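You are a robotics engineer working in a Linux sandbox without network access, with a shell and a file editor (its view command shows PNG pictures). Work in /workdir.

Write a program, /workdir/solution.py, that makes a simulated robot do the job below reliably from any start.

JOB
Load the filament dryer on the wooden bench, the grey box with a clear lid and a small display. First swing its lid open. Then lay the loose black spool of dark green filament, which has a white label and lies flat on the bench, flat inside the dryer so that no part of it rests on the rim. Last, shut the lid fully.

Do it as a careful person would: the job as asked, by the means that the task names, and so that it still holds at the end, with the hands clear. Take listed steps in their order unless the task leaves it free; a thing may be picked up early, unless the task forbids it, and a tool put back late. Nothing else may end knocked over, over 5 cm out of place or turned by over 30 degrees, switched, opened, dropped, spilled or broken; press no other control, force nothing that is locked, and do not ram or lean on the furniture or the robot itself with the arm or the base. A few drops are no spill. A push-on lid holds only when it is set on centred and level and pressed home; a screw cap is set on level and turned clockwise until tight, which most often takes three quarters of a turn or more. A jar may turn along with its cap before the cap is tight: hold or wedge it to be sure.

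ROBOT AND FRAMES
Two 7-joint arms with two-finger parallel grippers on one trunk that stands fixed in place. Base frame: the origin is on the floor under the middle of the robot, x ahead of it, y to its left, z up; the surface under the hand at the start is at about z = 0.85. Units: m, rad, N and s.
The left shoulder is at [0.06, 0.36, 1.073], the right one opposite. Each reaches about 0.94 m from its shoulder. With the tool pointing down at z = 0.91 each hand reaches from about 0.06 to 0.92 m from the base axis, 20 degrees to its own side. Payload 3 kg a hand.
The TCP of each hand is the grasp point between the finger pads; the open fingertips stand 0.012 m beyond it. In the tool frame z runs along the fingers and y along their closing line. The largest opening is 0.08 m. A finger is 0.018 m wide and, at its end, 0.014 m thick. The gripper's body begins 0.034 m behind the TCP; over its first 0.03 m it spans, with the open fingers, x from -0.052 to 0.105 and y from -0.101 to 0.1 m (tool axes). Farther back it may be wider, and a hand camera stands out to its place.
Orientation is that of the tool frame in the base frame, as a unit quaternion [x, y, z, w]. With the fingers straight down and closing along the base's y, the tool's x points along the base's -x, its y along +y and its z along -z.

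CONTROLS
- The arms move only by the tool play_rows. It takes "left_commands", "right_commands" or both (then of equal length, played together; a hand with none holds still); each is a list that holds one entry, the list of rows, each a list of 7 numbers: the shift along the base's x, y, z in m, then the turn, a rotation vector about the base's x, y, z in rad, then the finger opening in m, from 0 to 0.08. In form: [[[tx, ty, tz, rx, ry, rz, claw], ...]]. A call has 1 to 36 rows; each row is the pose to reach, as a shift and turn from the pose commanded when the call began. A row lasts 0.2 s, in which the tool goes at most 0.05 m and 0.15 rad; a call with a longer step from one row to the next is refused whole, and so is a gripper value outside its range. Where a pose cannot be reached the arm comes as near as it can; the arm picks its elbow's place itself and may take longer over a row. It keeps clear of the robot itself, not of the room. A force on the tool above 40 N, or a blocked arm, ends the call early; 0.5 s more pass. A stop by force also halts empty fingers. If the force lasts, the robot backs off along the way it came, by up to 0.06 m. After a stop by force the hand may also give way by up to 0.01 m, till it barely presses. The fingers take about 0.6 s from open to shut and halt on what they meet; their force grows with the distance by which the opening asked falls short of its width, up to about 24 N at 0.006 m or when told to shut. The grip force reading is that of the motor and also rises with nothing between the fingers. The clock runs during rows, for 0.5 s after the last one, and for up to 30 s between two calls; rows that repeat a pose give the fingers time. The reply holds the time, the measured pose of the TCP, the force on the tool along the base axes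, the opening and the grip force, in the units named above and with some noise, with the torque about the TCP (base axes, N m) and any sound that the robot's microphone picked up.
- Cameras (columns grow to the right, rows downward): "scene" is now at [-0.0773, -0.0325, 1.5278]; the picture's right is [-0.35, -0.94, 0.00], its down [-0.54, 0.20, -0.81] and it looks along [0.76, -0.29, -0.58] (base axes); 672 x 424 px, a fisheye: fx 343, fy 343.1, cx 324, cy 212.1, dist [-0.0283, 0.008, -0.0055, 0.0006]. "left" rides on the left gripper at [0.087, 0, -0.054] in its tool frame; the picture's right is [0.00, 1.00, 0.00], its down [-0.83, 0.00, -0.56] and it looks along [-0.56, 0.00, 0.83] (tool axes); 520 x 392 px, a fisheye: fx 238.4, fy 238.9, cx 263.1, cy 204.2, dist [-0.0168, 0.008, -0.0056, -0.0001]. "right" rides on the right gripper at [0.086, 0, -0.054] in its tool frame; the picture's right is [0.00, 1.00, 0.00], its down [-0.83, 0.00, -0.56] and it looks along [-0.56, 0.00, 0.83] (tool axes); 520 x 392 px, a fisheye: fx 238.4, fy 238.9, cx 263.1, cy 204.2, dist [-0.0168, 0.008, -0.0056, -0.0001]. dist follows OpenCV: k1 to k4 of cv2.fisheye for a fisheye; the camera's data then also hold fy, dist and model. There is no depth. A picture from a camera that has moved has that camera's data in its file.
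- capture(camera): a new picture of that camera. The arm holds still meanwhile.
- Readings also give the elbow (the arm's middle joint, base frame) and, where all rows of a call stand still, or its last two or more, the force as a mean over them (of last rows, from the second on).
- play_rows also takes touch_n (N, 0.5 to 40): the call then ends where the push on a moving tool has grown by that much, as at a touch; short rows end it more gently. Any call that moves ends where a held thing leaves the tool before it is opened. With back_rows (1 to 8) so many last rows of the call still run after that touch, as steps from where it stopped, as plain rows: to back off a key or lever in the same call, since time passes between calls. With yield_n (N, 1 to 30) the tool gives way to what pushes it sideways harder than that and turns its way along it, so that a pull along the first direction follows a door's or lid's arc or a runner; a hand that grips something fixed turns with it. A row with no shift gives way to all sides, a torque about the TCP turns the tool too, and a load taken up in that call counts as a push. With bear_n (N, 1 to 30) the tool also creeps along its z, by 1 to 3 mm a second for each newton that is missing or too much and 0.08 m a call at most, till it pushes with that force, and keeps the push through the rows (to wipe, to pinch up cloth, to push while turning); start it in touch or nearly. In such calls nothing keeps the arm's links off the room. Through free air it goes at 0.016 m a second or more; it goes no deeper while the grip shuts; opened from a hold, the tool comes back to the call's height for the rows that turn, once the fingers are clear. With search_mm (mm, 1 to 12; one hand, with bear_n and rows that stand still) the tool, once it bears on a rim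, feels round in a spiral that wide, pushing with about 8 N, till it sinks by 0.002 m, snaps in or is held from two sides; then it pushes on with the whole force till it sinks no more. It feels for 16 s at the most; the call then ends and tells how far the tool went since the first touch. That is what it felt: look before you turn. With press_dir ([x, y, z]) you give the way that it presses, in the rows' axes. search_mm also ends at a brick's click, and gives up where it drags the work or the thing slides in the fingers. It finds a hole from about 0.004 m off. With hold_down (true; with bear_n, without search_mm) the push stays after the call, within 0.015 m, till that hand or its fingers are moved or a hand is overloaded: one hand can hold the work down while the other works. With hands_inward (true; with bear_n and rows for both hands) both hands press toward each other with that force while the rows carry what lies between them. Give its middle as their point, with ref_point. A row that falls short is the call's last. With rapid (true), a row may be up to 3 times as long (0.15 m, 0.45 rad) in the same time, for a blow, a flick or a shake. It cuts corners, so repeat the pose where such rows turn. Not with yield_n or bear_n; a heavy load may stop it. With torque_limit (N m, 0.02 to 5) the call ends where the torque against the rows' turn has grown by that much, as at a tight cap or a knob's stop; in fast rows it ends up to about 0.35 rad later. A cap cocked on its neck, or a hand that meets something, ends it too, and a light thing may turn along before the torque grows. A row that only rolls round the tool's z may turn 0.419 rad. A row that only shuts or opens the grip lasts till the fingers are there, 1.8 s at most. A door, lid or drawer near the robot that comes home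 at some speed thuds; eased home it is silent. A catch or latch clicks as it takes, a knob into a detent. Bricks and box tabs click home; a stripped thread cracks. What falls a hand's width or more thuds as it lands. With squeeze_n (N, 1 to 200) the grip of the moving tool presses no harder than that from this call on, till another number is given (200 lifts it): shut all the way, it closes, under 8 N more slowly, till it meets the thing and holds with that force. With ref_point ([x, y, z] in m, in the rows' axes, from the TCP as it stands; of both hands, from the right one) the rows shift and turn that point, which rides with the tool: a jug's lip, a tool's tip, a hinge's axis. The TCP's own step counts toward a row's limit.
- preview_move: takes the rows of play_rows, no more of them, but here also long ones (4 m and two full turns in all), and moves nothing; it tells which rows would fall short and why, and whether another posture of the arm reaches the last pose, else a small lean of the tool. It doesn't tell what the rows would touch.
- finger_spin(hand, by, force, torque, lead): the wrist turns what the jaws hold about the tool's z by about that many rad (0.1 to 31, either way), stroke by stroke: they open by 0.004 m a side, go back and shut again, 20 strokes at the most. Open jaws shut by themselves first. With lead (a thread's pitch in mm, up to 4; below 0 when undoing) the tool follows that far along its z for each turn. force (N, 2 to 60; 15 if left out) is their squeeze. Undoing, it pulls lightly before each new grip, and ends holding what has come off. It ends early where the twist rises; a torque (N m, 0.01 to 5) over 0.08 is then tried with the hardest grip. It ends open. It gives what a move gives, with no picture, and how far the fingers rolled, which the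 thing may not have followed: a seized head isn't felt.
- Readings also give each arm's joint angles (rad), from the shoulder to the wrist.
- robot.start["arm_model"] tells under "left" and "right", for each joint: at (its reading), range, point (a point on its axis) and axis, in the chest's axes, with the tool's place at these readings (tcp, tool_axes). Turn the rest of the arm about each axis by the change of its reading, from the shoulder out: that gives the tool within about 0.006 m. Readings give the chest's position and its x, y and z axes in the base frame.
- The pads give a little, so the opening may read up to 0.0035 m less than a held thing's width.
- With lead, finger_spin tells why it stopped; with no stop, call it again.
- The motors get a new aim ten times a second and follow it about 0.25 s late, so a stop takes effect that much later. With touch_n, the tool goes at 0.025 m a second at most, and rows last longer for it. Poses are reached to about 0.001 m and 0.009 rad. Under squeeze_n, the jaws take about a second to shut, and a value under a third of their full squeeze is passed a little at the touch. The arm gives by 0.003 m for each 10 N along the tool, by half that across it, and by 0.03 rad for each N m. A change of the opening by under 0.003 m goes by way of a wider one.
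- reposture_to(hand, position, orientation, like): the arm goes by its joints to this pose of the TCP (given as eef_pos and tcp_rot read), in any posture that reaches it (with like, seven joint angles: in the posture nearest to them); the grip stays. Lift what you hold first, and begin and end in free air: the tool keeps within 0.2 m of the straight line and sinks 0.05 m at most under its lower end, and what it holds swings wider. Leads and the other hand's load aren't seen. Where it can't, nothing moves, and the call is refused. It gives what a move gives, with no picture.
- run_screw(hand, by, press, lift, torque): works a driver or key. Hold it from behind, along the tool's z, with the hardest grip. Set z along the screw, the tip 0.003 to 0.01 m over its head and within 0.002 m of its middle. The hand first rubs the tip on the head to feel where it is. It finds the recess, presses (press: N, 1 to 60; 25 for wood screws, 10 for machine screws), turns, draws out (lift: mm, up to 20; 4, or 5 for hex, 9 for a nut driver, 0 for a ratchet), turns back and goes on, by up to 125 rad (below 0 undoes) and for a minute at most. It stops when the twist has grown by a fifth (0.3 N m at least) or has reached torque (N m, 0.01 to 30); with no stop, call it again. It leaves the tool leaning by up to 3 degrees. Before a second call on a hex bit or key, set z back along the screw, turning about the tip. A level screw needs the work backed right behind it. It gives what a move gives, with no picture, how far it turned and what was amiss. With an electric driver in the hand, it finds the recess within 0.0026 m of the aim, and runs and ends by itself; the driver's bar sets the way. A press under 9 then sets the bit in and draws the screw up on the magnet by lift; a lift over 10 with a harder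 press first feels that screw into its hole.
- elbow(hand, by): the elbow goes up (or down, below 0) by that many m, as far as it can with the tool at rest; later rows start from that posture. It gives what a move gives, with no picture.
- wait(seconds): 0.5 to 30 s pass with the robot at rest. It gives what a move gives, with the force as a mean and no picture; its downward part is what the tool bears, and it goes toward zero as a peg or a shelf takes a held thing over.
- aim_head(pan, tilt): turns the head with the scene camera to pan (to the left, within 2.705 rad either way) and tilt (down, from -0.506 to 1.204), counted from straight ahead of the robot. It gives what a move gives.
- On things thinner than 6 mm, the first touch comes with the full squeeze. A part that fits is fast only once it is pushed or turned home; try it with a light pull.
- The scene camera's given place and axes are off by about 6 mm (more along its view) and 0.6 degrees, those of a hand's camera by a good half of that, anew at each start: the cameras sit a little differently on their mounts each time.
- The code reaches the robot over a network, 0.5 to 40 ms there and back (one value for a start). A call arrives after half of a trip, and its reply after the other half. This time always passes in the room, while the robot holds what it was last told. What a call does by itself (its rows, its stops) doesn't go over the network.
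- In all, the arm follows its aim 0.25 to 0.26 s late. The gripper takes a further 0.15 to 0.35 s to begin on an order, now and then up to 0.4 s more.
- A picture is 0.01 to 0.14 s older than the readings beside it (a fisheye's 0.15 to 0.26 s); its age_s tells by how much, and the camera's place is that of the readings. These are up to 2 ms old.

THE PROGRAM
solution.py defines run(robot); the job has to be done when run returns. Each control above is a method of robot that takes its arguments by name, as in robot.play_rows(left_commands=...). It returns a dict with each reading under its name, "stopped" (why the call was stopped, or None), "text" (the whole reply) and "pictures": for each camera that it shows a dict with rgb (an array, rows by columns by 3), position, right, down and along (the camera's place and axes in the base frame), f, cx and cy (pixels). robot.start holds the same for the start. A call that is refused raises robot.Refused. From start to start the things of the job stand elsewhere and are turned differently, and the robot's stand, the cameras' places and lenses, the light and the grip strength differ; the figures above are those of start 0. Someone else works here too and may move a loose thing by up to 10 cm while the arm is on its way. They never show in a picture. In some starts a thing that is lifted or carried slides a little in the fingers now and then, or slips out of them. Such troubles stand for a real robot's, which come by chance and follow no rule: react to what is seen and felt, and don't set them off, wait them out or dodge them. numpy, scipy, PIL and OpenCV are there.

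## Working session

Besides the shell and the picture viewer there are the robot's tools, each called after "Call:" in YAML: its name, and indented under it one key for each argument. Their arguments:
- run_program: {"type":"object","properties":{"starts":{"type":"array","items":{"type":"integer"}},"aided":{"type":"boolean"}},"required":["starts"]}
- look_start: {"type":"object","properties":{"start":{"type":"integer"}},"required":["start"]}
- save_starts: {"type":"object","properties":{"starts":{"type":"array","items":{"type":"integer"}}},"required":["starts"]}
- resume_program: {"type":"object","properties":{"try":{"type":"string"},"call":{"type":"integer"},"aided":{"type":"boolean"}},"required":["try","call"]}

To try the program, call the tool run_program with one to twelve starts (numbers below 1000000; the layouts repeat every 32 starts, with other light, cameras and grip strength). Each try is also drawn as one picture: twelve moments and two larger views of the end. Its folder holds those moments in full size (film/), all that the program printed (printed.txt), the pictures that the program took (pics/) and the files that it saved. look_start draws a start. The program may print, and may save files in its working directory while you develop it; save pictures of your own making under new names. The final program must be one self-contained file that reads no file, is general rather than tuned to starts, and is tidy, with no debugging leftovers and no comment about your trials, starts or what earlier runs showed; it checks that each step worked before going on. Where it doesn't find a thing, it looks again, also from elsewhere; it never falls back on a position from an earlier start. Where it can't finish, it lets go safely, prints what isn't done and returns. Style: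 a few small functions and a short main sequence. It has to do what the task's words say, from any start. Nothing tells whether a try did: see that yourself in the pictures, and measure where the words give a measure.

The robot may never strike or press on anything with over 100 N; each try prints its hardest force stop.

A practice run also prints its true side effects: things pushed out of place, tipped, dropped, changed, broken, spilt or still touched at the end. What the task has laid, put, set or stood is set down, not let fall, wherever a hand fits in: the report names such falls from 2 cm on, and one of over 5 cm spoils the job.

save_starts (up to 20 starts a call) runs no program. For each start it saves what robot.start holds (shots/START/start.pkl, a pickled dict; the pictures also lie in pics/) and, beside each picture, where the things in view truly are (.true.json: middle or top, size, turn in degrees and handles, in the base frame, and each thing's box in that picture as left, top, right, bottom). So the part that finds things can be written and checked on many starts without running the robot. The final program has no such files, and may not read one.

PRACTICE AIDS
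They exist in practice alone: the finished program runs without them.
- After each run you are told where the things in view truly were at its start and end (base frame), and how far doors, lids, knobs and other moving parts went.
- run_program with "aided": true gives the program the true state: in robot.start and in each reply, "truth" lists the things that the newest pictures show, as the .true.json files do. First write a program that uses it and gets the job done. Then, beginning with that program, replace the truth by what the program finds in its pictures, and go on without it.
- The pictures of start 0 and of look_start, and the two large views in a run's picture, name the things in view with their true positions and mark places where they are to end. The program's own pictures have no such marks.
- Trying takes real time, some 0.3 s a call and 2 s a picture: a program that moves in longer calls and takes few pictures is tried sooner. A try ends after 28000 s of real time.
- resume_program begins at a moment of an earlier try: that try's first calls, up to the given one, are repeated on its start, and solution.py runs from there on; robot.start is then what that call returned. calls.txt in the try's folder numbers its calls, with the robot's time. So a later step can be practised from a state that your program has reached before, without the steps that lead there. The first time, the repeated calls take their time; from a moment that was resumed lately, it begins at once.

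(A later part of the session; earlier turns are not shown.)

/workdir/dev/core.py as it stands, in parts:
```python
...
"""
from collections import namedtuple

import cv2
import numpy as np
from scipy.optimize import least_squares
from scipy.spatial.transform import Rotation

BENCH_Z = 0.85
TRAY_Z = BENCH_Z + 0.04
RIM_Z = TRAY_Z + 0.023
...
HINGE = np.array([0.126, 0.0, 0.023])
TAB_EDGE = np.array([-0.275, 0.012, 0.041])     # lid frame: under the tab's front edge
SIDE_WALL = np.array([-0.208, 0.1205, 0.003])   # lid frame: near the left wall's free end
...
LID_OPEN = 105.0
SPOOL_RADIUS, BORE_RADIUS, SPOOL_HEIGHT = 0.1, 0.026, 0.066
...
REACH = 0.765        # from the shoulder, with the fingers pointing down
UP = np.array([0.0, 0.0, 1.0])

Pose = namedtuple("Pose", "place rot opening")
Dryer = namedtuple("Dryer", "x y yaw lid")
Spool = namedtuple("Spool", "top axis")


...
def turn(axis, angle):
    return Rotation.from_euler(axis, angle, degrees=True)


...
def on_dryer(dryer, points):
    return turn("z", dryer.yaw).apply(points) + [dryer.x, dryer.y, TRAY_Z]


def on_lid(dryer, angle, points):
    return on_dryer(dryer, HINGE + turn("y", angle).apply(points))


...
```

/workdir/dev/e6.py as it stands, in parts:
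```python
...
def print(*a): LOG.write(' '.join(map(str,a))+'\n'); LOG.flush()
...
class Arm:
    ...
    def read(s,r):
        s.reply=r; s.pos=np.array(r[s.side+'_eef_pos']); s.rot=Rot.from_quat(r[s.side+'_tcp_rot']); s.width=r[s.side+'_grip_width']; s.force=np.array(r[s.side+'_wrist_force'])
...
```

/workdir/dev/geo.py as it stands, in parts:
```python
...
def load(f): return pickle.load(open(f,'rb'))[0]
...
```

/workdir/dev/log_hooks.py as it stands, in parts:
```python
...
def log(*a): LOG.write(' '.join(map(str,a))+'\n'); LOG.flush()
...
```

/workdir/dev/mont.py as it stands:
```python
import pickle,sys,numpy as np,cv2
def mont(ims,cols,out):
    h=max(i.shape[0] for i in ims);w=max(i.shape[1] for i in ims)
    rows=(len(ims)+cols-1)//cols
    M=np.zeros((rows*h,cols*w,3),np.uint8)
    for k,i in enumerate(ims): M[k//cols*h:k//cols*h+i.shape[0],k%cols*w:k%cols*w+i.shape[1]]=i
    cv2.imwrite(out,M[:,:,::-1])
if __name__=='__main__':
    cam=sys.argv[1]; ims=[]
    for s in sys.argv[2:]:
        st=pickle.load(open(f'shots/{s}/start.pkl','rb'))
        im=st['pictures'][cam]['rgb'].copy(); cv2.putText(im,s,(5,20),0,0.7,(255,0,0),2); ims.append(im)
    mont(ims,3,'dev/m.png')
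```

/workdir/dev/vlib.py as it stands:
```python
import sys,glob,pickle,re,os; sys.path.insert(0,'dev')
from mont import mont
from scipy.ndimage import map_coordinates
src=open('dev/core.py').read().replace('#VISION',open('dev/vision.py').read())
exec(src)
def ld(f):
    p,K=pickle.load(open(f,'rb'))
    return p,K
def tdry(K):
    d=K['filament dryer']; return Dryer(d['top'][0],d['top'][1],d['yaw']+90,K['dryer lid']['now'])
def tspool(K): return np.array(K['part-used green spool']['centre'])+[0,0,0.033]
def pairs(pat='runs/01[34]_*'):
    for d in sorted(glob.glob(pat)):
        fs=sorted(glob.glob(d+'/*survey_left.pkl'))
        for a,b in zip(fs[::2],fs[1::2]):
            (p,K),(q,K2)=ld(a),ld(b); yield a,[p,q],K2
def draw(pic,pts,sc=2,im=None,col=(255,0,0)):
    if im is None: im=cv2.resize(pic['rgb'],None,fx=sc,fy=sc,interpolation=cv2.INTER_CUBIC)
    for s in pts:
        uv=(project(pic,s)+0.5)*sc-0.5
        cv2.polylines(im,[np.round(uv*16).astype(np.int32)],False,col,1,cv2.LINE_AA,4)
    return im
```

```bash
cd /workdir; cat > dev/vision.py <<'E'
# ---------------------------------------------------------------- pictures

def camera_axes(picture):
    return np.array([picture["right"], picture["down"], picture["along"]])


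def project(picture, points):
    """The pixels at which a fisheye camera shows these points."""
    local = (points - picture["position"]) @ camera_axes(picture).T
    radius = np.hypot(local[..., 0], local[..., 1]) + 1e-9
    angle = np.minimum(np.arctan2(radius, local[..., 2]), 1.5)
    scale = angle * np.polyval([*picture["dist"][::-1], 1], angle ** 2) / radius
    return (local[..., :2] * scale[..., None] * [picture["f"], picture["fy"]]
            + [picture["cx"], picture["cy"]])


def remounted(picture, error):
    """The picture with its camera shifted and turned by error, along the camera's own axes."""
    axes = camera_axes(picture)
    right, down, along = Rotation.from_rotvec(error[3:], degrees=True).apply(np.eye(3)) @ axes
    return dict(picture, position=picture["position"] + error[:3] @ axes,
                right=right, down=down, along=along)


def shades(picture, pixels):
    """Log red, green and blue at these pixels, so that differences don't depend on the light."""
    where = [pixels[..., 1], pixels[..., 0]]
    return np.log(25 + np.stack([
        map_coordinates(picture["rgb"][..., channel], where, np.float32, order=1, mode="nearest")
        for channel in range(3)], axis=-1))


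def top_view(picture, height):
    """The picture laid out over GRID on the level plane at this height."""
    return shades(picture, project(picture, GRID + height * UP))


def peaks(score, blur, count):
    """The places in GRID of the highest local maxima of a score."""
    score = cv2.GaussianBlur(score, (0, 0), blur / CELL)
    found = score == cv2.dilate(score, np.ones((9, 9)))
    return GRID[found][np.argsort(-score[found])[:count], :2]


# ---------------------------------------------------------------- fitting outlines

def strokes(*corners):
    """Cuts a chain of corners into short strokes of five points each."""
    pieces = []
    for start, end in zip(corners, corners[1:]):
        count = int(np.ceil(np.linalg.norm(np.subtract(end, start)) / 0.03))
        pieces += list(np.linspace(start, end, 5 * count + 2)[1:-1].reshape(count, 5, 3))
    return pieces


def contrast(picture, points, thin, offsets):
    """How well each stroke shows when moved sideways by each offset in pixels.

    A thin stroke is a line that stands out from both its sides; any other is an edge.
    """
    pixels = project(picture, points)
    across = np.gradient(pixels, axis=1)[..., ::-1] * [-1, 1]
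    across /= np.linalg.norm(across, axis=-1, keepdims=True) + 1e-9
    shifts = np.add.outer([-2.5, -1, 0, 1, 2.5], offsets)[..., None, None, None]
    far_left, left, middle, right, far_right = shades(picture, pixels + shifts * across)
    edge = np.linalg.norm((right - left).mean(axis=2), axis=-1)
    line = np.abs(np.median([middle - far_left, middle - far_right, 0 * middle], axis=0))
    return np.where(thin, 3 * line[..., 2].mean(axis=2), edge), pixels, across


def match(picture, points, thin, reach):
    """For each stroke: its pixels, its sideways direction, its best offset and how clear that is."""
    offsets = np.arange(-reach, reach + 0.1, 0.25)
    shown, pixels, across = contrast(picture, points, thin, offsets)
    best = np.argmax(shown.T * (1 - 0.5 * (offsets / reach) ** 2), axis=1)
    return pixels, across, offsets[best], np.minimum(shown[best, np.arange(len(best))] / 0.3, 1)


def fit(pictures, outline, thin, guess, spread):
    """Lays outline(values) onto one camera's pictures, allowing for that camera's mounting error.

    Returns the share of the outline that was found, the values and the corrected pictures.
    """
    values = prior = np.r_[guess, np.zeros(6)]
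    spread = np.r_[spread, MOUNT_SPREAD]

    def views(values):
        return [remounted(picture, values[-6:]) for picture in pictures]

    def misses(values, matches):
        points = outline(values[:-6])
        return np.concatenate([((project(view, points) - pixels) * across).sum(-1).mean(-1) - offset
                               for view, (pixels, across, offset, _) in zip(views(values), matches)])

    for reach in (12, 8, 5, 3, 3):
        matches = [match(view, outline(values[:-6]), thin, reach) for view in views(values)]
        clear = np.concatenate([found[3] for found in matches])
        for _ in range(3):
            trust = clear / np.hypot(1, 4 * misses(values, matches) / reach)
            values = least_squares(lambda v: np.r_[trust * misses(v, matches), (v - prior) / spread],
                                   values, x_scale=spread).x
    return np.mean(clear * (np.abs(misses(values, matches)) < 1)), values[:-6], views(values)


# ---------------------------------------------------------------- seeing the dryer

def level_square(middle_x, height, half=0.1205):
    return [[middle_x + x * half, y * half, height]
            for x, y in ((-1, -1), (-1, 1), (1, 1), (1, -1), (-1, -1))]


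def body_outline():
    """The control panel's border, its display and the tray's rim, in the dryer's frame."""
    def panel(*corners):
        return strokes(*[PANEL_FOOT + [0, y, 0] + rise * PANEL_SLOPE for y, rise in corners])

    edges = (panel((-0.123, 0.063), (-0.123, 0), (0.123, 0), (0.123, 0.063))
             + panel((0.032, 0.02), (0.108, 0.02), (0.108, 0.046), (0.032, 0.046), (0.032, 0.02)))
    lines = strokes(*level_square(0, RIM_Z - TRAY_Z))
    return np.array(edges + lines), np.arange(len(edges + lines)) >= len(edges)


def lid_outline():
    """The clear lid's frame and its dark tab, in the lid's frame."""
    low, high = (level_square(-HINGE[0], height) for height in (0.001, 0.053))
    lines = strokes(*high) + strokes(low[3], *low[:3]) + strokes(low[0], high[0]) + strokes(low[1], high[1])
    edges = strokes(*[[x, y, 0.044] for x, y in
                      ((-0.251, -0.035), (-0.275, -0.035), (-0.275, 0.035), (-0.251, 0.035))])
    return np.array(edges + lines), np.arange(len(edges + lines)) >= len(edges)


def dryer_guesses(picture):
    """Where a green key and a cyan display lie as far apart as on the dryer's panel."""
    red, green, blue = np.moveaxis(top_view(picture, TRAY_Z), -1, 0)
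    keys = peaks(np.maximum(green - np.maximum(red, blue), 0), 0.008, 6)
    displays = peaks(np.maximum(np.minimum(green, blue) - red, 0), 0.016, 6)
    for key, display in product(keys, displays):
        span = display - key
        if abs(np.linalg.norm(span) - 0.16) < 0.025:
            yaw = np.degrees(np.arctan2(-span[0], span[1]))
            yield [*(key - turn("z", yaw).apply(KEY)[:2]), yaw]


def lid_angle(pictures, dryer):
    points, thin = lid_outline()
    angles = np.arange(-2, LID_OPEN + 4, 0.5)
    shown = [sum(np.minimum(contrast(picture, on_lid(dryer, angle, points), thin, [0])[0], 0.4).sum()
                 for picture in pictures) for angle in angles]
    lid_angle.last = angles, np.array(shown)
    return angles[np.argmax(shown)]


def see_dryer(pictures):
    points, thin = body_outline()
    fits = [fit(pictures, lambda v: on_dryer(Dryer(*v, 0), points), thin, guess, [0.02, 0.02, 5])
            for picture in pictures for guess in dryer_guesses(picture)]
    share, values, views = max(fits, key=lambda result: result[0], default=(0, None, None))
    see_dryer.last = sorted([(round(f[0], 2), f[1]) for f in fits], key=lambda f: -f[0]), views
    return Dryer(*values, lid_angle(views, Dryer(*values, 0))) if share > 0.3 else None


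# ---------------------------------------------------------------- seeing the spool

def spool_axis(values):
    return Rotation.from_rotvec([*values[3:], 0], degrees=True)


def spool_outline(values):
    """The upper flange's edge and the mouth of the bore."""
    rings = [radius * turn("z", np.linspace(0, 360, 5 * count)[:, None]).apply([1, 0, 0])
             for radius, count in ((SPOOL_RADIUS, 24), (BORE_RADIUS, 10))]
    return (spool_axis(values).apply(np.concatenate(rings)) + values[:3]).reshape(-1, 5, 3)


def spool_guesses(picture, height):
    """Middles around which edges run as they do around the spool's flange and bore."""
    view = cv2.GaussianBlur(top_view(picture, height), (0, 0), 1)
    slope = np.gradient(view, axis=0) + 1j * np.gradient(view, axis=1)
    heading = (slope ** 2).sum(axis=-1) / ((np.abs(slope) ** 2).sum(axis=-1) + 0.01)
    steps = CELL * np.arange(-30, 31)
    spokes = np.add.outer(steps, 1j * steps)
    rings = sum(np.exp(-((np.abs(spokes) - radius) / CELL) ** 2) for radius in (SPOOL_RADIUS, BORE_RADIUS))
    score = fftconvolve(heading, rings * np.exp(-2j * np.angle(spokes)), mode="same").real
    return [[*middle, height, 0, 0] for middle in peaks(score, CELL, 4)]


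def see_spool(picture, height, tilt):
    fits = [fit([picture], spool_outline, False, guess, [0.02, 0.02, 0.001 + 0.002 * tilt, tilt, tilt])
            for guess in spool_guesses(picture, height)]
    share, values, _ = max(fits, key=lambda result: result[0])
    see_spool.last = [(round(f[0], 2), f[1]) for f in fits]
    return Spool(values[:3], spool_axis(values).apply(UP)) if share > 0.3 else None

E
python - <<'E'
s=open('/workdir/dev/core.py').read()
s=s.replace('''from collections import namedtuple

import cv2
import numpy as np
from scipy.optimize import least_squares
''','''from collections import namedtuple
from itertools import product

import cv2
import numpy as np
from scipy.ndimage import map_coordinates
from scipy.optimize import least_squares
from scipy.signal import fftconvolve
''')
s=s.replace('''TAB_EDGE =''','''PANEL_FOOT = np.array([-0.179, 0.0, -0.031])
PANEL_SLOPE = np.array([0.683, 0.0, 0.730])
KEY = np.array([-0.159, -0.09, 0.0])
TAB_EDGE =''')
s=s.replace('''UP = np.array([0.0, 0.0, 1.0])
''','''UP = np.array([0.0, 0.0, 1.0])

MOUNT_SPREAD = [0.002] * 3 + [0.2] * 3   # how far a camera may sit from its given place
CELL = 0.004
GRID = np.stack(np.mgrid[0.15:1.05:CELL, -0.7:0.7:CELL, 0:1], axis=-1)[:, :, 0]
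''')
s=s.replace('''    return turn("z", dryer.yaw).apply(points) + [dryer.x, dryer.y, TRAY_Z]''','''    return points @ turn("z", dryer.yaw).as_matrix().T + [dryer.x, dryer.y, TRAY_Z]''')
s=s.replace('''HINGE + turn("y", angle).apply(points))''','''HINGE + points @ turn("y", angle).as_matrix().T)''')
open('/workdir/dev/core.py','w').write(s)
E
cat > dev/v3.py <<'E'
exec(open('dev/vlib.py').read())
import time
E=[]
for f,ps,K in pairs(*sys.argv[1:]):
    t=tdry(K); t0=time.time(); d=see_dryer(ps)
    if d is None: print(f,'NONE',see_dryer.last[0]); continue
    er=(np.array(d)-t)*[1000,1000,1,1]; E.append(er)
    A,S=lid_angle.last; second=S[np.abs(A-d.lid)>3].max()
    wrong=[s for s,v in see_dryer.last[0] if np.hypot(*(v[:2]-t[:2]))>.006]
    print(f[5:20],round(t.lid,1),np.round(er,1),see_dryer.last[0][0][0],len(see_dryer.last[0]),'wrong',wrong[:1],'lid',S.max().round(0),(second/S.max()).round(2),round(time.time()-t0,1))
print(np.mean(E,0).round(2),np.std(E,0).round(2),np.abs(E).max(0).round(1))
E
python dev/v3.py
```

```text
013_start38/02_ -0.0 [4.5 1.6 0.  0. ] 0.71 8 wrong [np.float32(0.23)] lid 34.0 0.4 1.4
013_start38/04_ 72.3 [4.4 2.3 0.1 0.2] 0.64 8 wrong [np.float32(0.29)] lid 26.0 0.74 1.3
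013_start38/06_ 105.0 [ 4.5  3.1  0.1 -4. ] 0.75 9 wrong [np.float32(0.28)] lid 27.0 0.91 1.5
013_start38/12_ 105.0 [ 0.1 -2.  -0.1  0.5] 0.68 5 wrong [np.float32(0.21)] lid 40.0 0.8 0.8
013_start38/14_ 72.6 [ 0.5 -2.7 -0.1  0.4] 0.67 7 wrong [np.float32(0.26)] lid 36.0 0.66 1.1
013_start38/16_ -0.0 [4.7 1.6 0.1 0. ] 0.65 8 wrong [np.float32(0.27)] lid 37.0 0.38 1.4
014_start32/02_ -0.0 [ 0.8 -2.  -0.3  0. ] 0.83 9 wrong [np.float32(0.31)] lid 45.0 0.56 1.6
014_start32/04_ 71.9 [ 1.1 -0.4 -0.2  1.1] 0.85 8 wrong [np.float32(0.31)] lid 35.0 0.74 1.5
014_start32/06_ 105.0 [ 0.8 -0.7  0.1 -2. ] 0.87 8 wrong [np.float32(0.35)] lid 38.0 0.94 1.5
014_start32/11_ 105.0 [ 0.8 -1.   0.1  0.5] 0.81 4 wrong [np.float32(0.29)] lid 38.0 0.94 0.8
014_start32/13_ 72.0 [ 1.1 -0.3  0.   0.5] 0.79 4 wrong [np.float32(0.32)] lid 32.0 0.81 0.9
014_start32/15_ -0.0 [ 0.6 -2.5 -0.   0. ] 0.74 3 wrong [np.float32(0.34)] lid 45.0 0.57 0.7
014_start37/02_ -0.0 [5.5 4.5 0.1 0. ] 0.7 8 wrong [np.float32(0.7)] lid 34.0 0.54 1.6
014_start37/04_ 72.0 [ 4.2  5.7  0.1 -2. ] 0.62 7 wrong [np.float32(0.62)] lid 19.0 0.89 1.3
014_start37/06_ 105.0 [ 4.2  5.9  0.1 -4. ] 0.63 7 wrong [np.float32(0.63)] lid 24.0 0.87 1.3
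014_start37/11_ 105.0 [ 3.9  5.1  0.  -2. ] 0.62 4 wrong [np.float32(0.62)] lid 28.0 0.83 0.8
014_start37/13_ 72.6 [ 4.8  4.9 -0.  -0.1] 0.56 4 wrong [np.float32(0.56)] lid 27.0 0.8 0.8
014_start37/15_ -0.0 [ 1.2  0.3 -0.2  0. ] 0.67 4 wrong [np.float32(0.61)] lid 39.0 0.3 0.8
014_start39/02_ -0.0 [ 1.  -2.  -0.4  0. ] 0.86 4 wrong [np.float32(0.18)] lid 42.0 0.47 0.8
014_start39/04_ 72.0 [ 0.9 -0.4 -0.2  1.5] 0.77 5 wrong [np.float32(0.69)] lid 30.0 0.86 1.0
014_start39/06_ 105.0 [ 4.8  3.9 -0.  -5.5] 0.72 5 wrong [np.float32(0.72)] lid 31.0 0.96 1.0
014_start39/11_ 105.0 [ 0.6 -0.2 -0.1 -0.5] 0.72 7 wrong [np.float32(0.22)] lid 44.0 0.9 1.3
014_start39/13_ 72.0 [ 1.1 -0.2 -0.1  1. ] 0.74 7 wrong [np.float32(0.28)] lid 38.0 0.64 1.3
014_start39/15_ -0.0 [ 0.8 -2.1 -0.3  0. ] 0.73 6 wrong [np.float32(0.67)] lid 40.0 0.53 1.1
014_start46/02_ -0.0 [ 0.2 -1.7  0.2  0. ] 0.82 6 wrong [np.float32(0.24)] lid 42.0 0.55 1.1
014_start46/04_ 72.1 [0.4 0.3 0.2 1.4] 0.77 10 wrong [np.float32(0.27)] lid 34.0 0.69 1.9
014_start46/06_ 105.0 [ 1.9  6.4  0.6 -4.5] 0.59 8 wrong [np.float32(0.59)] lid 26.0 0.82 1.5
014_start46/11_ 105.0 [ 0.   0.2  0.3 -1. ] 0.72 6 wrong [np.float32(0.3)] lid 35.0 0.95 1.1
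014_start46/13_ 72.5 [ 0.2 -0.2  0.3  1.5] 0.72 9 wrong [np.float32(0.29)] lid 33.0 0.7 1.6
014_start46/15_ -0.0 [ 0.  -1.3  0.2  0. ] 0.73 4 wrong [np.float32(0.28)] lid 42.0 0.57 0.8
014_start47/02_ -0.0 [ 1.1 -1.  -0.2  0. ] 0.82 7 wrong [np.float32(0.19)] lid 45.0 0.55 1.3
014_start47/04_ 72.3 [ 1.2  1.2 -0.1  0.7] 0.82 6 wrong [np.float32(0.18)] lid 36.0 0.72 1.1
014_start47/06_ 105.0 [ 1.   1.1 -0.1 -1.5] 0.83 6 wrong [np.float32(0.16)] lid 41.0 0.96 1.1
014_start47/11_ 105.0 [ 1.2  0.7 -0.2 -0.5] 0.79 8 wrong [np.float32(0.26)] lid 42.0 0.93 1.5
014_start47/13_ 72.1 [ 1.   0.7 -0.1  0.4] 0.8 10 wrong [np.float32(0.32)] lid 36.0 0.77 1.8
014_start47/15_ 70.5 [ 1.2  0.8 -0.1  1. ] 0.78 8 wrong [np.float32(0.27)] lid 41.0 0.62 1.5
014_start47/17_ -0.0 [ 0.8 -0.9 -0.3  0. ] 0.73 7 wrong [np.float32(0.24)] lid 46.0 0.52 1.3
014_start49/02_ -0.0 [ 0.2 -0.3 -0.2  0. ] 0.82 7 wrong [np.float32(0.23)] lid 44.0 0.38 1.3
014_start49/04_ 72.1 [ 0.8  1.1 -0.2  0.4] 0.74 6 wrong [np.float32(0.23)] lid 45.0 0.54 1.1
014_start49/06_ 105.0 [ 0.3  0.9 -0.   0. ] 0.84 5 wrong [np.float32(0.23)] lid 41.0 0.91 1.0
014_start49/12_ 105.0 [0.5 1.2 0.  1. ] 0.77 9 wrong [np.float32(0.24)] lid 44.0 0.9 1.7
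014_start49/14_ 72.4 [0.8 0.7 0.  0.6] 0.74 6 wrong [np.float32(0.22)] lid 43.0 0.61 1.1
014_start49/16_ -0.0 [ 0.9 -0.1 -0.1  0. ] 0.65 6 wrong [np.float32(0.24)] lid 42.0 0.33 1.2
014_start50/02_ -0.0 [ 0.8 -1.6 -0.   0. ] 0.83 4 wrong [np.float32(0.03)] lid 42.0 0.45 0.9
014_start50/04_ 72.2 [ 1.3 -0.6  0.2  0.3] 0.8 2 wrong [] lid 36.0 0.68 0.5
014_start50/06_ 105.0 [ 1.9  0.7 -0.2  1. ] 0.76 3 wrong [np.float32(0.21)] lid 40.0 0.88 0.7
014_start50/14_ 105.0 [ 1.1 -0.1  0.2  0.5] 0.77 11 wrong [np.float32(0.23)] lid 44.0 0.85 2.0
014_start50/16_ 72.5 [ 1.2 -0.3  0.3  1. ] 0.75 8 wrong [np.float32(0.26)] lid 43.0 0.6 1.5
014_start50/18_ -0.0 [ 0.7 -2.2  0.   0. ] 0.7 8 wrong [np.float32(0.24)] lid 40.0 0.48 1.5
014_start57/02_ -0.0 [-2.5 -1.7 -0.1  0. ] 0.83 4 wrong [np.float32(0.2)] lid 43.0 0.59 0.8
014_start57/04_ 71.9 [-2.2 -0.2 -0.   1.1] 0.85 3 wrong [np.float32(0.14)] lid 35.0 0.71 0.6
014_start57/06_ 105.0 [-2.6 -0.  -0.   0. ] 0.81 2 wrong [] lid 41.0 0.86 0.5
014_start57/11_ 105.0 [-2.  -0.2 -0.1  0.5] 0.75 5 wrong [np.float32(0.26)] lid 42.0 0.87 1.0
014_start57/13_ 72.1 [-2.3 -0.2 -0.   0.9] 0.77 5 wrong [np.float32(0.2)] lid 38.0 0.68 1.0
014_start57/15_ -0.0 [-2.5 -1.5 -0.1  0. ] 0.76 3 wrong [np.float32(0.16)] lid 45.0 0.57 0.6
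[ 1.16  0.44 -0.01 -0.17] [1.92 2.19 0.18 1.44] [5.5 6.4 0.6 5.5]
```

```bash
cd /workdir; cat > dev/v4.py <<'E'
exec(open('dev/vlib.py').read())
ims=[]
for f in sys.argv[1:]:
    a=glob.glob(f'runs/{f}_survey_left.pkl')[0]; n=int(f[-2:]); b=glob.glob(f'runs/{f[:-2]}{n+1:02d}_survey_left.pkl')[0]
    ps=[ld(a)[0],ld(b)[0]]; d=see_dryer(ps); print(d,tdry(ld(b)[1]))
    for v in see_dryer.last[1]:
        im=draw(v,on_dryer(d,body_outline()[0]),3); im=draw(v,on_lid(d,tdry(ld(b)[1]).lid,lid_outline()[0]),3,im,(255,255,0))
        ims.append(im[150:1100,380:1180] if len(ims)%2==0 else im[100:1050,380:1560])
cv2.imwrite('dev/m.png',np.vstack([np.hstack(ims[i:i+2]) for i in range(0,len(ims),2)])[:,:,::-1])
E
python dev/v4.py 014_start37/06 014_start32/06
```

```text
Dryer(x=np.float64(0.724210484099486), y=np.float64(0.1458734918223402), yaw=np.float64(0.14760573883145872), lid=np.float64(101.0)) Dryer(x=0.72, y=0.14, yaw=0.0, lid=105.0)
Dryer(x=np.float64(0.6708479757978639), y=np.float64(0.14034065330664072), yaw=np.float64(0.07890412214736393), lid=np.float64(103.0)) Dryer(x=0.67, y=0.141, yaw=0.0, lid=105.0)
```

View /workdir/dev/m.png

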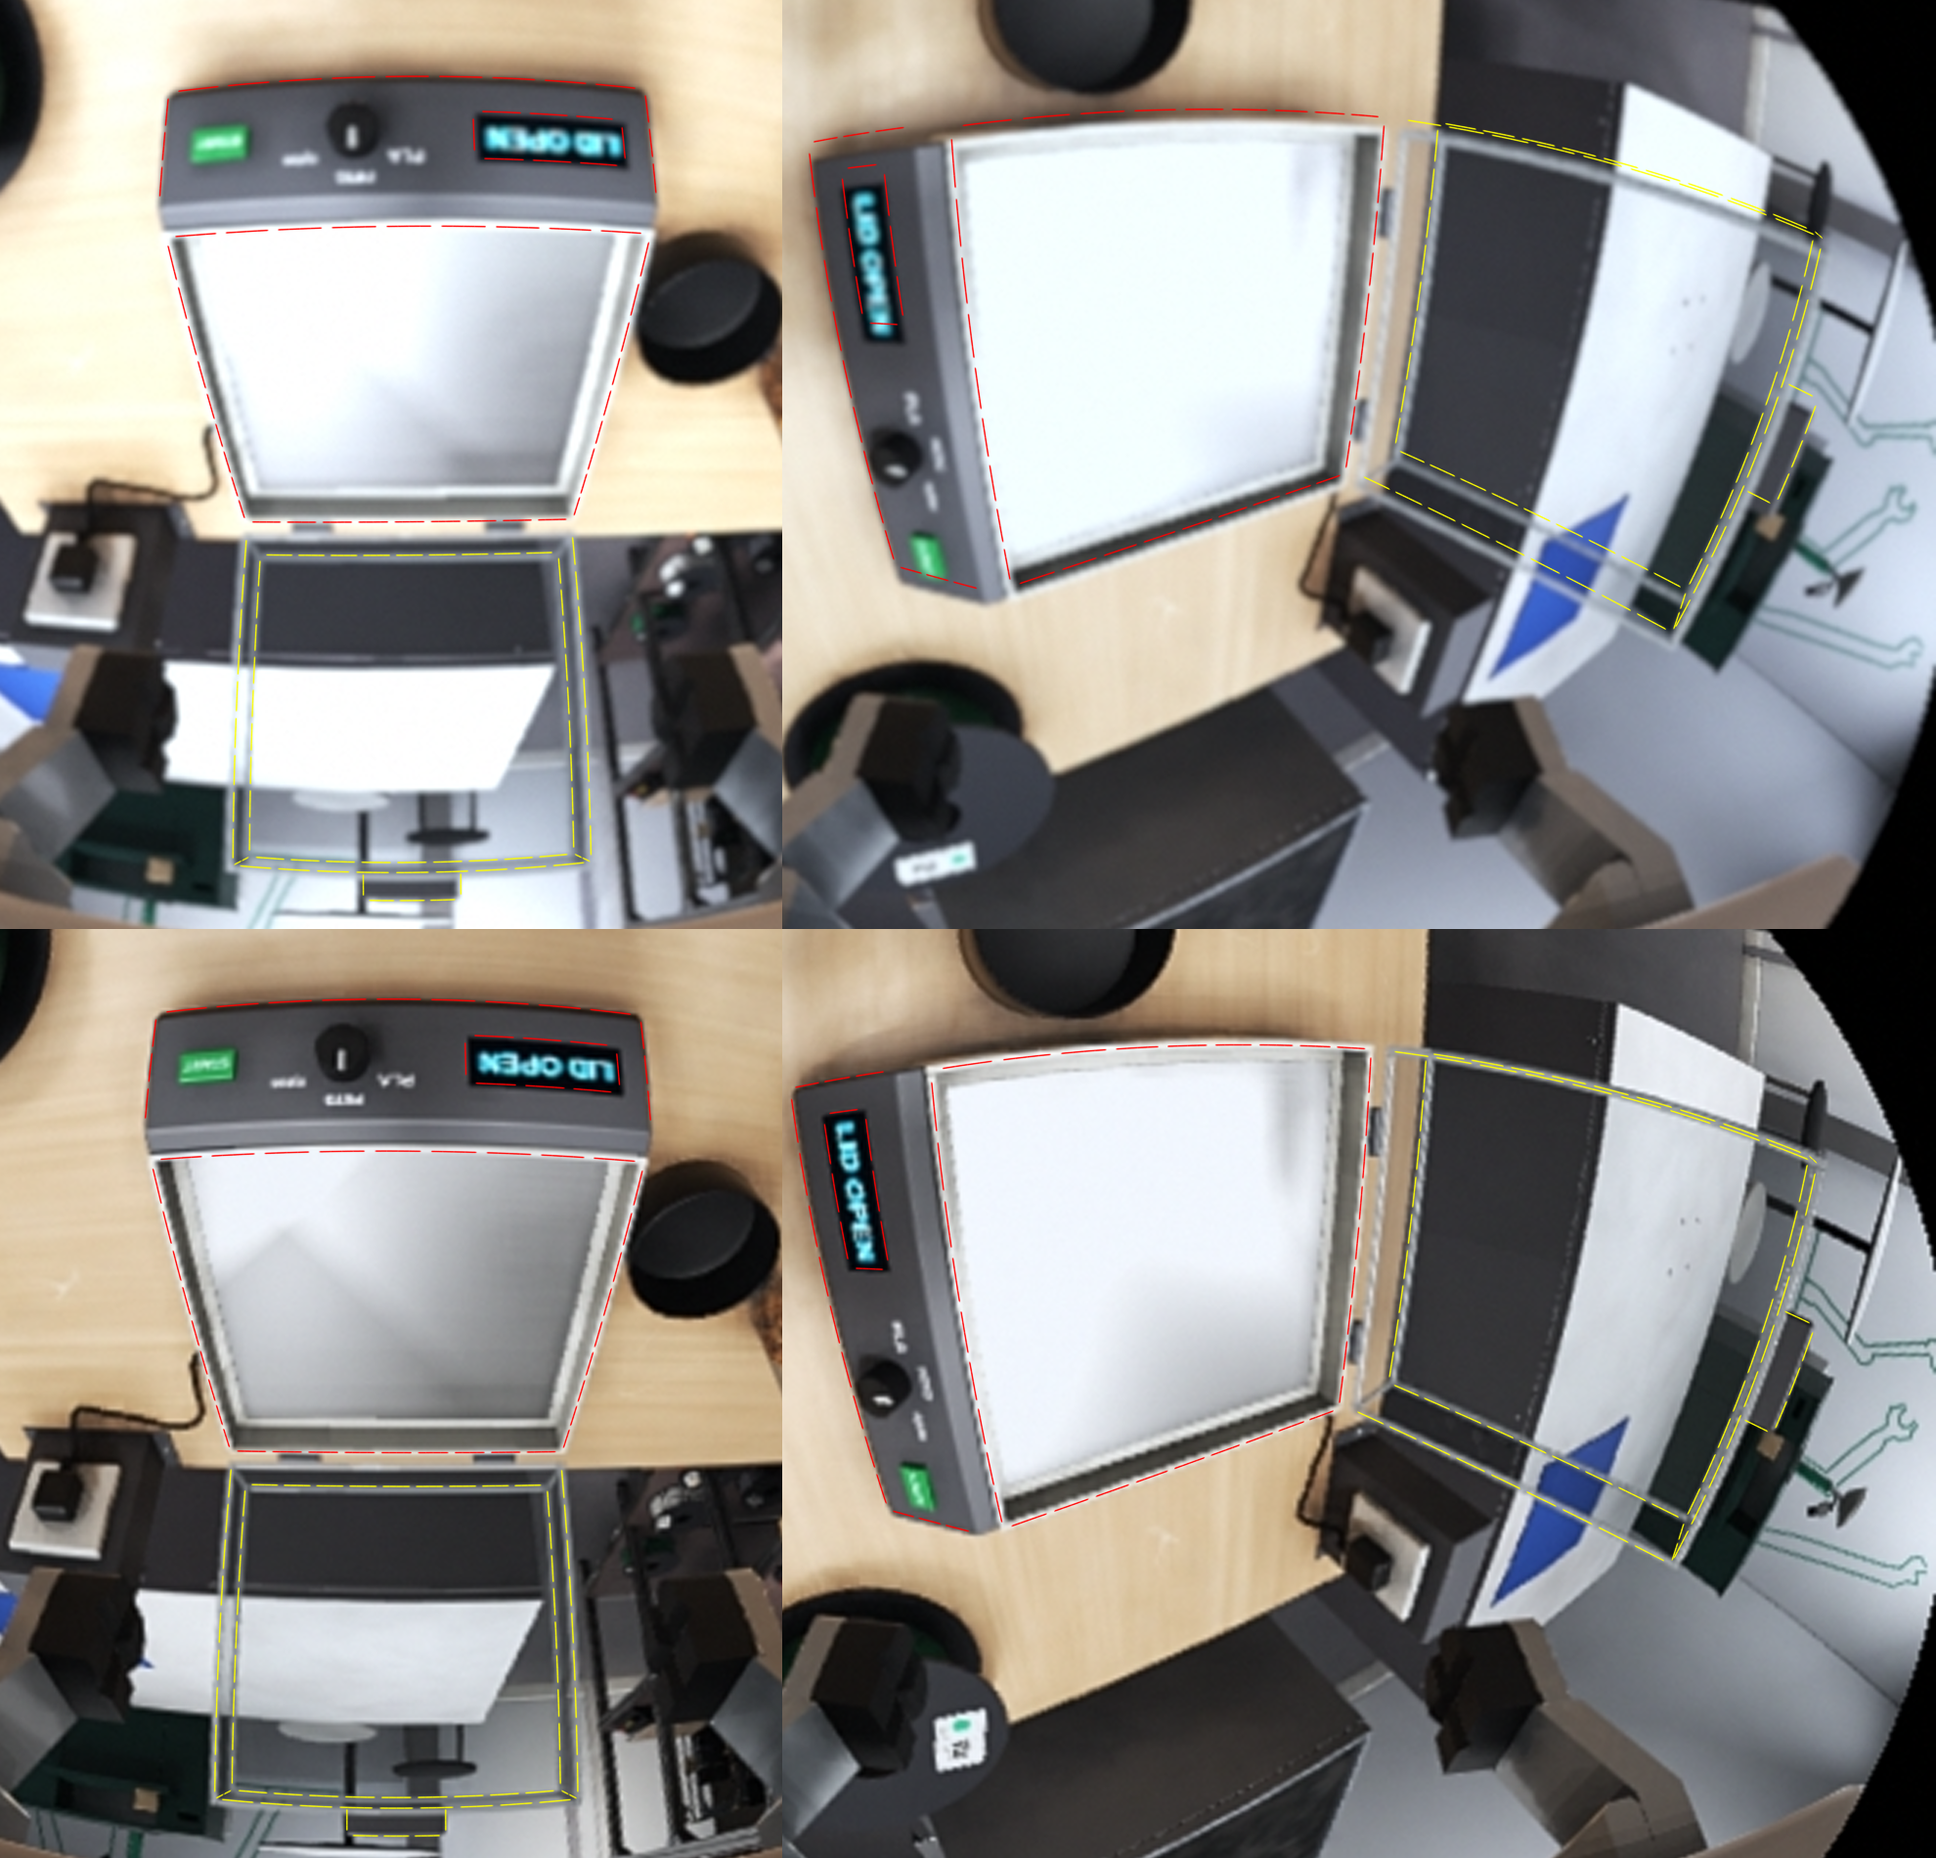

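```bash
cd /workdir; python - <<'E'
s=open('dev/vision.py').read()
s=s.replace('''    line = np.abs(np.median([middle - far_left, middle - far_right, 0 * middle], axis=0))
    return np.where(thin, 3 * line[..., 2].mean(axis=2), edge), pixels, across''','''    line = np.maximum(middle - np.maximum(far_left, far_right), 0)[..., 2].mean(axis=2)
    return np.where(thin, 3 * line, edge), pixels, across''')
s=s.replace("A thin stroke is a line that stands out from both its sides; any other is an edge.","A thin stroke is a line that is brighter than both its sides; any other is an edge.")
open('dev/vision.py','w').write(s)
E
python dev/v3.py | awk '{print}' | cut -c1-120 | grep -v " -0.0 \[" ; cat > dev/v5.py <<'E'
exec(open('dev/vlib.py').read())
D=[]
points,thin=body_outline()
for f,ps,K in pairs():
    t=tdry(K); s,v,views=fit(ps,lambda v:on_dryer(Dryer(*v,0),points),thin,t[:3],[.02,.02,5]); D.append((Dryer(*v,t.lid),views))
def outline(q):
    low,high=(level_square(-HINGE[0]+q[5],h,q[0]) for h in (q[1],q[2]))
    lines=strokes(*high)+strokes(low[3],*low[:3])+strokes(low[0],high[0])+strokes(low[1],high[1])
    edges=strokes(*[[x,y,q[3]] for x,y in((-0.251,-0.035),(q[4],-0.035),(q[4],0.035),(-0.251,0.035))])
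    return np.array(edges+lines),np.arange(len(edges+lines))>=len(edges)
def sc(q):
    P,T=outline(q); return np.mean([np.minimum(contrast(v,on_lid(d,d.lid,P),T,[0])[0],.8).mean() for d,vs in D for v in vs])
q=np.array([.1205,.001,.053,.044,-.275,0])
for it in range(2):
  for i in range(6):
    c=[q+np.eye(6)[i]*k*.0005 for k in range(-4,5)]; c=[x for x in c if x[0]>.1201]; S=[sc(x) for x in c]; q=c[np.argmax(S)]
  print(q,max(S))
E
python dev/v5.py
```

```text
013_start38/04_ 72.3 [ 0.4 -2.  -0.1  1.2] 0.75 8 wrong [np.float32(0.26)] lid 26.0 0.78 1.4
013_start38/06_ 105.0 [ 0.1 -2.  -0.1  0. ] 0.81 9 wrong [np.float32(0.26)] lid 33.0 0.83 1.6
013_start38/12_ 105.0 [ 0.3 -2.1 -0.1  0.5] 0.7 5 wrong [np.float32(0.2)] lid 34.0 0.83 0.9
013_start38/14_ 72.6 [ 0.2 -2.5 -0.1  0.9] 0.67 7 wrong [np.float32(0.2)] lid 29.0 0.74 1.2
014_start32/04_ 71.9 [  1.2  -0.4  -0.2 -71.9] 0.9 8 wrong [np.float32(0.26)] lid 24.0 0.98 1.3
014_start32/06_ 105.0 [ 1.  -0.7  0.1 -2. ] 0.91 8 wrong [np.float32(0.26)] lid 33.0 0.92 1.4
014_start32/11_ 105.0 [ 0.9 -0.9  0.1 -1. ] 0.8 4 wrong [np.float32(0.23)] lid 33.0 0.89 0.7
014_start32/13_ 72.0 [  1.3  -0.5   0.1 -72. ] 0.79 4 wrong [np.float32(0.21)] lid 24.0 0.91 0.7
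014_start37/04_ 72.0 [ 0.7  0.4 -0.2  1. ] 0.73 7 wrong [np.float32(0.17)] lid 25.0 0.76 1.2
014_start37/06_ 105.0 [ 0.4  0.8 -0.2  0. ] 0.73 7 wrong [np.float32(0.16)] lid 32.0 0.83 1.2
014_start37/11_ 105.0 [ 0.5  0.9 -0.1  0. ] 0.67 4 wrong [np.float32(0.15)] lid 32.0 0.76 0.7
014_start37/13_ 72.6 [ 0.6  0.9 -0.1  0.9] 0.66 4 wrong [np.float32(0.14)] lid 27.0 0.72 0.7
014_start39/04_ 72.0 [ 1.  -0.3 -0.2  1.5] 0.83 5 wrong [np.float32(0.16)] lid 23.0 0.92 0.9
014_start39/06_ 105.0 [ 1.  -0.5 -0.2 -1.5] 0.82 5 wrong [np.float32(0.18)] lid 38.0 0.82 0.9
014_start39/11_ 105.0 [ 1.  -0.4 -0.1 -0.5] 0.77 7 wrong [np.float32(0.2)] lid 44.0 0.79 1.3
014_start39/13_ 72.0 [ 1.4 -0.3 -0.   1. ] 0.76 7 wrong [np.float32(0.16)] lid 30.0 0.7 1.2
014_start46/04_ 72.1 [ 0.1 -0.5  0.3  1.4] 0.84 10 wrong [np.float32(0.21)] lid 22.0 0.88 1.8
014_start46/06_ 105.0 [-0.5 -0.5  0.3 -4. ] 0.77 8 wrong [np.float32(0.23)] lid 26.0 0.93 1.4
014_start46/11_ 105.0 [ 0.3  0.1  0.4 -0.5] 0.74 6 wrong [np.float32(0.23)] lid 34.0 0.9 1.1
014_start46/13_ 72.5 [ 0.2 -0.2  0.3  1.5] 0.76 9 wrong [np.float32(0.19)] lid 25.0 0.88 1.5
014_start47/04_ 72.3 [  1.3   0.9  -0.1 -72.3] 0.87 6 wrong [np.float32(0.15)] lid 24.0 0.95 1.0
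014_start47/06_ 105.0 [ 1.1  1.  -0.1 -1. ] 0.92 6 wrong [np.float32(0.15)] lid 36.0 0.94 1.0
014_start47/11_ 105.0 [ 1.3  0.7 -0.1 -0.5] 0.8 8 wrong [np.float32(0.23)] lid 38.0 0.88 1.3
014_start47/13_ 72.1 [  1.3   0.6  -0.1 -72.6] 0.77 10 wrong [np.float32(0.24)] lid 25.0 1.0 1.6
014_start47/15_ 70.5 [ 1.3  0.9 -0.1  1. ] 0.79 8 wrong [np.float32(0.23)] lid 27.0 0.84 1.4
014_start49/04_ 72.1 [-0.   0.7 -0.   1.4] 0.86 6 wrong [np.float32(0.23)] lid 36.0 0.66 1.1
014_start49/06_ 105.0 [ 0.4  0.7 -0.   0. ] 0.88 5 wrong [np.float32(0.23)] lid 37.0 0.86 0.9
014_start49/12_ 105.0 [0.6 1.1 0.1 0.5] 0.79 9 wrong [np.float32(0.24)] lid 40.0 0.9 1.5
014_start49/14_ 72.4 [0.8 0.8 0.1 0.6] 0.75 6 wrong [np.float32(0.2)] lid 36.0 0.65 1.1
014_start50/04_ 72.2 [ 1.3 -0.6  0.1  1.8] 0.86 2 wrong [] lid 25.0 0.91 0.5
014_start50/06_ 105.0 [ 0.9 -0.3  0.2 -0.5] 0.85 3 wrong [np.float32(0.15)] lid 37.0 0.86 0.6
014_start50/14_ 105.0 [ 1.2 -0.2  0.3  1. ] 0.77 11 wrong [np.float32(0.2)] lid 41.0 0.83 1.8
014_start50/16_ 72.5 [ 1.2 -0.2  0.3  1. ] 0.75 8 wrong [np.float32(0.23)] lid 34.0 0.7 1.3
014_start57/04_ 71.9 [-2.  -0.3  0.   1.6] 0.9 3 wrong [np.float32(0.16)] lid 26.0 0.92 0.6
014_start57/06_ 105.0 [-2.3 -0.2 -0.   0. ] 0.89 2 wrong [] lid 34.0 0.84 0.4
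014_start57/11_ 105.0 [-1.9 -0.1 -0.   0. ] 0.8 5 wrong [np.float32(0.18)] lid 34.0 0.91 0.9
014_start57/13_ 72.1 [-2.1 -0.1  0.1  1.4] 0.78 5 wrong [np.float32(0.17)] lid 27.0 0.9 0.8
[ 0.46 -0.52 -0.03 -5.09] [ 1.    1.05  0.18 18.82] [ 2.3  2.5  0.4 72.6]
[ 0.1205  0.001   0.054   0.046  -0.2745 -0.0015] 0.40521583
[ 0.1205  0.002   0.054   0.0455 -0.2745 -0.0015] 0.40820453
```

```bash
cd /workdir; python - <<'E'
s=open('dev/vision.py').read()
s=s.replace('''    line = np.maximum(middle - np.maximum(far_left, far_right), 0)[..., 2].mean(axis=2)
    return np.where(thin, 3 * line, edge), pixels, across''','''    bright = 3 * np.maximum(middle - np.maximum(far_left, far_right), 0)[..., 2].mean(axis=2)
    dark = 3 * np.maximum(np.minimum(far_left, far_right) - middle, 0)[..., 2].mean(axis=2)
    return np.choose(kinds, [edge, bright, bright + dark]), pixels, across''')
s=s.replace('thin','kinds')
s=s.replace('''offset in pixels.

    A kinds stroke is a line that is brighter than both its sides; any other is an edge.
    """''','offset in pixels."""')
s=s.replace('''    return np.array(edges + lines), np.arange(len(edges + lines)) >= len(edges)


def lid_outline''','''    return np.array(edges + lines), [EDGE] * len(edges) + [BRIGHT_LINE] * len(lines)


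def lid_outline''')
s=s.replace('''np.arange(len(edges + lines)) >= len(edges)''','''[EDGE] * len(edges) + [ANY_LINE] * len(lines)''')
s=s.replace('spool_outline, False,','spool_outline, EDGE,')
open('dev/vision.py','w').write(s)
s=open('dev/core.py').read()
s=s.replace('CELL = 0.004\n','EDGE, BRIGHT_LINE, ANY_LINE = range(3)\nCELL = 0.004\n')
open('dev/core.py','w').write(s)
E
cat > dev/v5.py <<'E'
exec(open('dev/vlib.py').read())
D=[]
points,kinds=body_outline()
for f,ps,K in pairs():
    t=tdry(K); s,v,views=fit(ps,lambda v:on_dryer(Dryer(*v,0),points),kinds,t[:3],[.02,.02,5]); D.append((Dryer(*v,t.lid),views))
low,high=(level_square(-.1275,h) for h in (.002,.054))
parts=dict(high=strokes(*high),lowside=strokes(low[3],low[0])+strokes(low[1],low[2]),lowfront=strokes(low[0],low[1]),posts=strokes(low[0],high[0])+strokes(low[1],high[1]),
  tab=strokes(*[[x,y,.0455] for x,y in((-0.251,-0.035),(-.2745,-0.035),(-.2745,0.035),(-0.251,0.035))]))
A=np.arange(-2,109,.5)
P=np.concatenate(list(parts.values())); nm=np.concatenate([[k]*len(v) for k,v in parts.items()])
R={}
for kind in(1,2):
    kk=np.where(nm=='tab',0,kind)
    R[kind]=np.array([[[contrast(v,on_lid(d,a,P),kk,[0])[0][0] for v in vs] for a in A] for d,vs in D])
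pickle.dump((R,nm,A,[d.lid for d,_ in D]),open('dev/lidR.pkl','wb'))
E
python dev/v5.py; cat > dev/v6.py <<'E'
import pickle,numpy as np
R,nm,A,T=pickle.load(open('dev/lidR.pkl','rb')); T=np.array(T)
for kind in(1,2):
 for cap in(.2,.4,.8):
  for name,w in (('all',dict()),('nolow',dict(lowside=0,lowfront=0)),('nolow tab2',dict(lowside=0,lowfront=0,tab=2)),('lowside',dict(lowfront=0))):
    W=np.array([w.get(n,1) for n in nm]); S=(np.minimum(R[kind],cap)*W).sum((2,3)); e=A[S.argmax(1)]-T
    ratio=np.array([s[np.abs(A-t)>12].max()/s[np.abs(A-t)<3].max() for s,t in zip(S,T)])
    print(kind,cap,name.ljust(11),*[f'| {lo}: e {e[m].min():.1f}..{e[m].max():.1f} r {ratio[m].max():.2f}' for lo,m in((0,T<5),(72,(T>60)&(T<80)),(105,T>90))])
E
python dev/v6.py
```

```text
1 0.2 all         | 0: e 0.0..0.5 r 0.33 | 72: e -0.1..1.2 r 0.72 | 105: e -0.5..1.0 r 0.56
1 0.2 nolow       | 0: e 0.0..0.5 r 0.38 | 72: e -0.5..2.0 r 0.60 | 105: e -1.0..1.5 r 0.46
1 0.2 nolow tab2  | 0: e 0.0..0.5 r 0.45 | 72: e -0.5..2.0 r 0.59 | 105: e -1.0..1.5 r 0.54
1 0.2 lowside     | 0: e 0.0..0.5 r 0.35 | 72: e 0.0..1.4 r 0.79 | 105: e -1.0..1.0 r 0.56
1 0.4 all         | 0: e -0.5..0.5 r 0.28 | 72: e -0.4..1.2 r 0.76 | 105: e -0.5..1.0 r 0.55
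1 0.4 nolow       | 0: e 0.0..0.5 r 0.33 | 72: e 0.0..2.0 r 0.56 | 105: e -1.0..1.5 r 0.42
1 0.4 nolow tab2  | 0: e 0.0..0.5 r 0.41 | 72: e -0.5..2.0 r 0.54 | 105: e -1.0..1.5 r 0.44
1 0.4 lowside     | 0: e -1.0..0.5 r 0.30 | 72: e 0.0..1.2 r 0.79 | 105: e -0.5..0.5 r 0.53
1 0.8 all         | 0: e 0.0..0.5 r 0.27 | 72: e -0.4..1.0 r 0.76 | 105: e -0.5..1.0 r 0.46
1 0.8 nolow       | 0: e 0.0..0.5 r 0.35 | 72: e 0.1..1.6 r 0.57 | 105: e 0.0..1.0 r 0.37
1 0.8 nolow tab2  | 0: e 0.0..0.5 r 0.42 | 72: e 0.0..1.6 r 0.56 | 105: e -0.5..1.0 r 0.43
1 0.8 lowside     | 0: e -1.0..0.5 r 0.29 | 72: e 0.0..1.2 r 0.82 | 105: e 0.0..0.5 r 0.49
2 0.2 all         | 0: e -0.5..0.5 r 0.46 | 72: e -0.1..1.1 r 0.66 | 105: e -0.5..1.5 r 0.64
2 0.2 nolow       | 0: e -1.0..0.5 r 0.44 | 72: e -0.5..1.5 r 0.66 | 105: e -3.0..1.0 r 0.75
2 0.2 nolow tab2  | 0: e -1.0..0.5 r 0.47 | 72: e -0.5..1.5 r 0.65 | 105: e -3.0..1.0 r 0.77
2 0.2 lowside     | 0: e -1.0..0.5 r 0.47 | 72: e -0.5..1.0 r 0.66 | 105: e -1.0..1.5 r 0.63
2 0.4 all         | 0: e 0.0..0.5 r 0.33 | 72: e -0.4..1.0 r 0.68 | 105: e -0.5..0.5 r 0.57
2 0.4 nolow       | 0: e -1.0..0.5 r 0.38 | 72: e -0.1..1.4 r 0.55 | 105: e -1.0..1.5 r 0.68
2 0.4 nolow tab2  | 0: e -1.0..0.5 r 0.44 | 72: e -0.1..1.4 r 0.55 | 105: e -1.5..1.5 r 0.66
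2 0.4 lowside     | 0: e -1.0..0.5 r 0.35 | 72: e -0.1..1.0 r 0.69 | 105: e -0.5..0.5 r 0.54
2 0.8 all         | 0: e 0.0..0.5 r 0.31 | 72: e -0.4..1.0 r 0.67 | 105: e -0.5..1.0 r 0.50
2 0.8 nolow       | 0: e 0.0..0.5 r 0.39 | 72: e 0.0..1.4 r 0.52 | 105: e 0.0..1.0 r 0.57
2 0.8 nolow tab2  | 0: e 0.0..0.5 r 0.45 | 72: e 0.0..1.4 r 0.52 | 105: e -0.5..1.0 r 0.57
2 0.8 lowside     | 0: e -1.0..0.5 r 0.35 | 72: e 0.0..1.0 r 0.70 | 105: e 0.0..0.5 r 0.47
```

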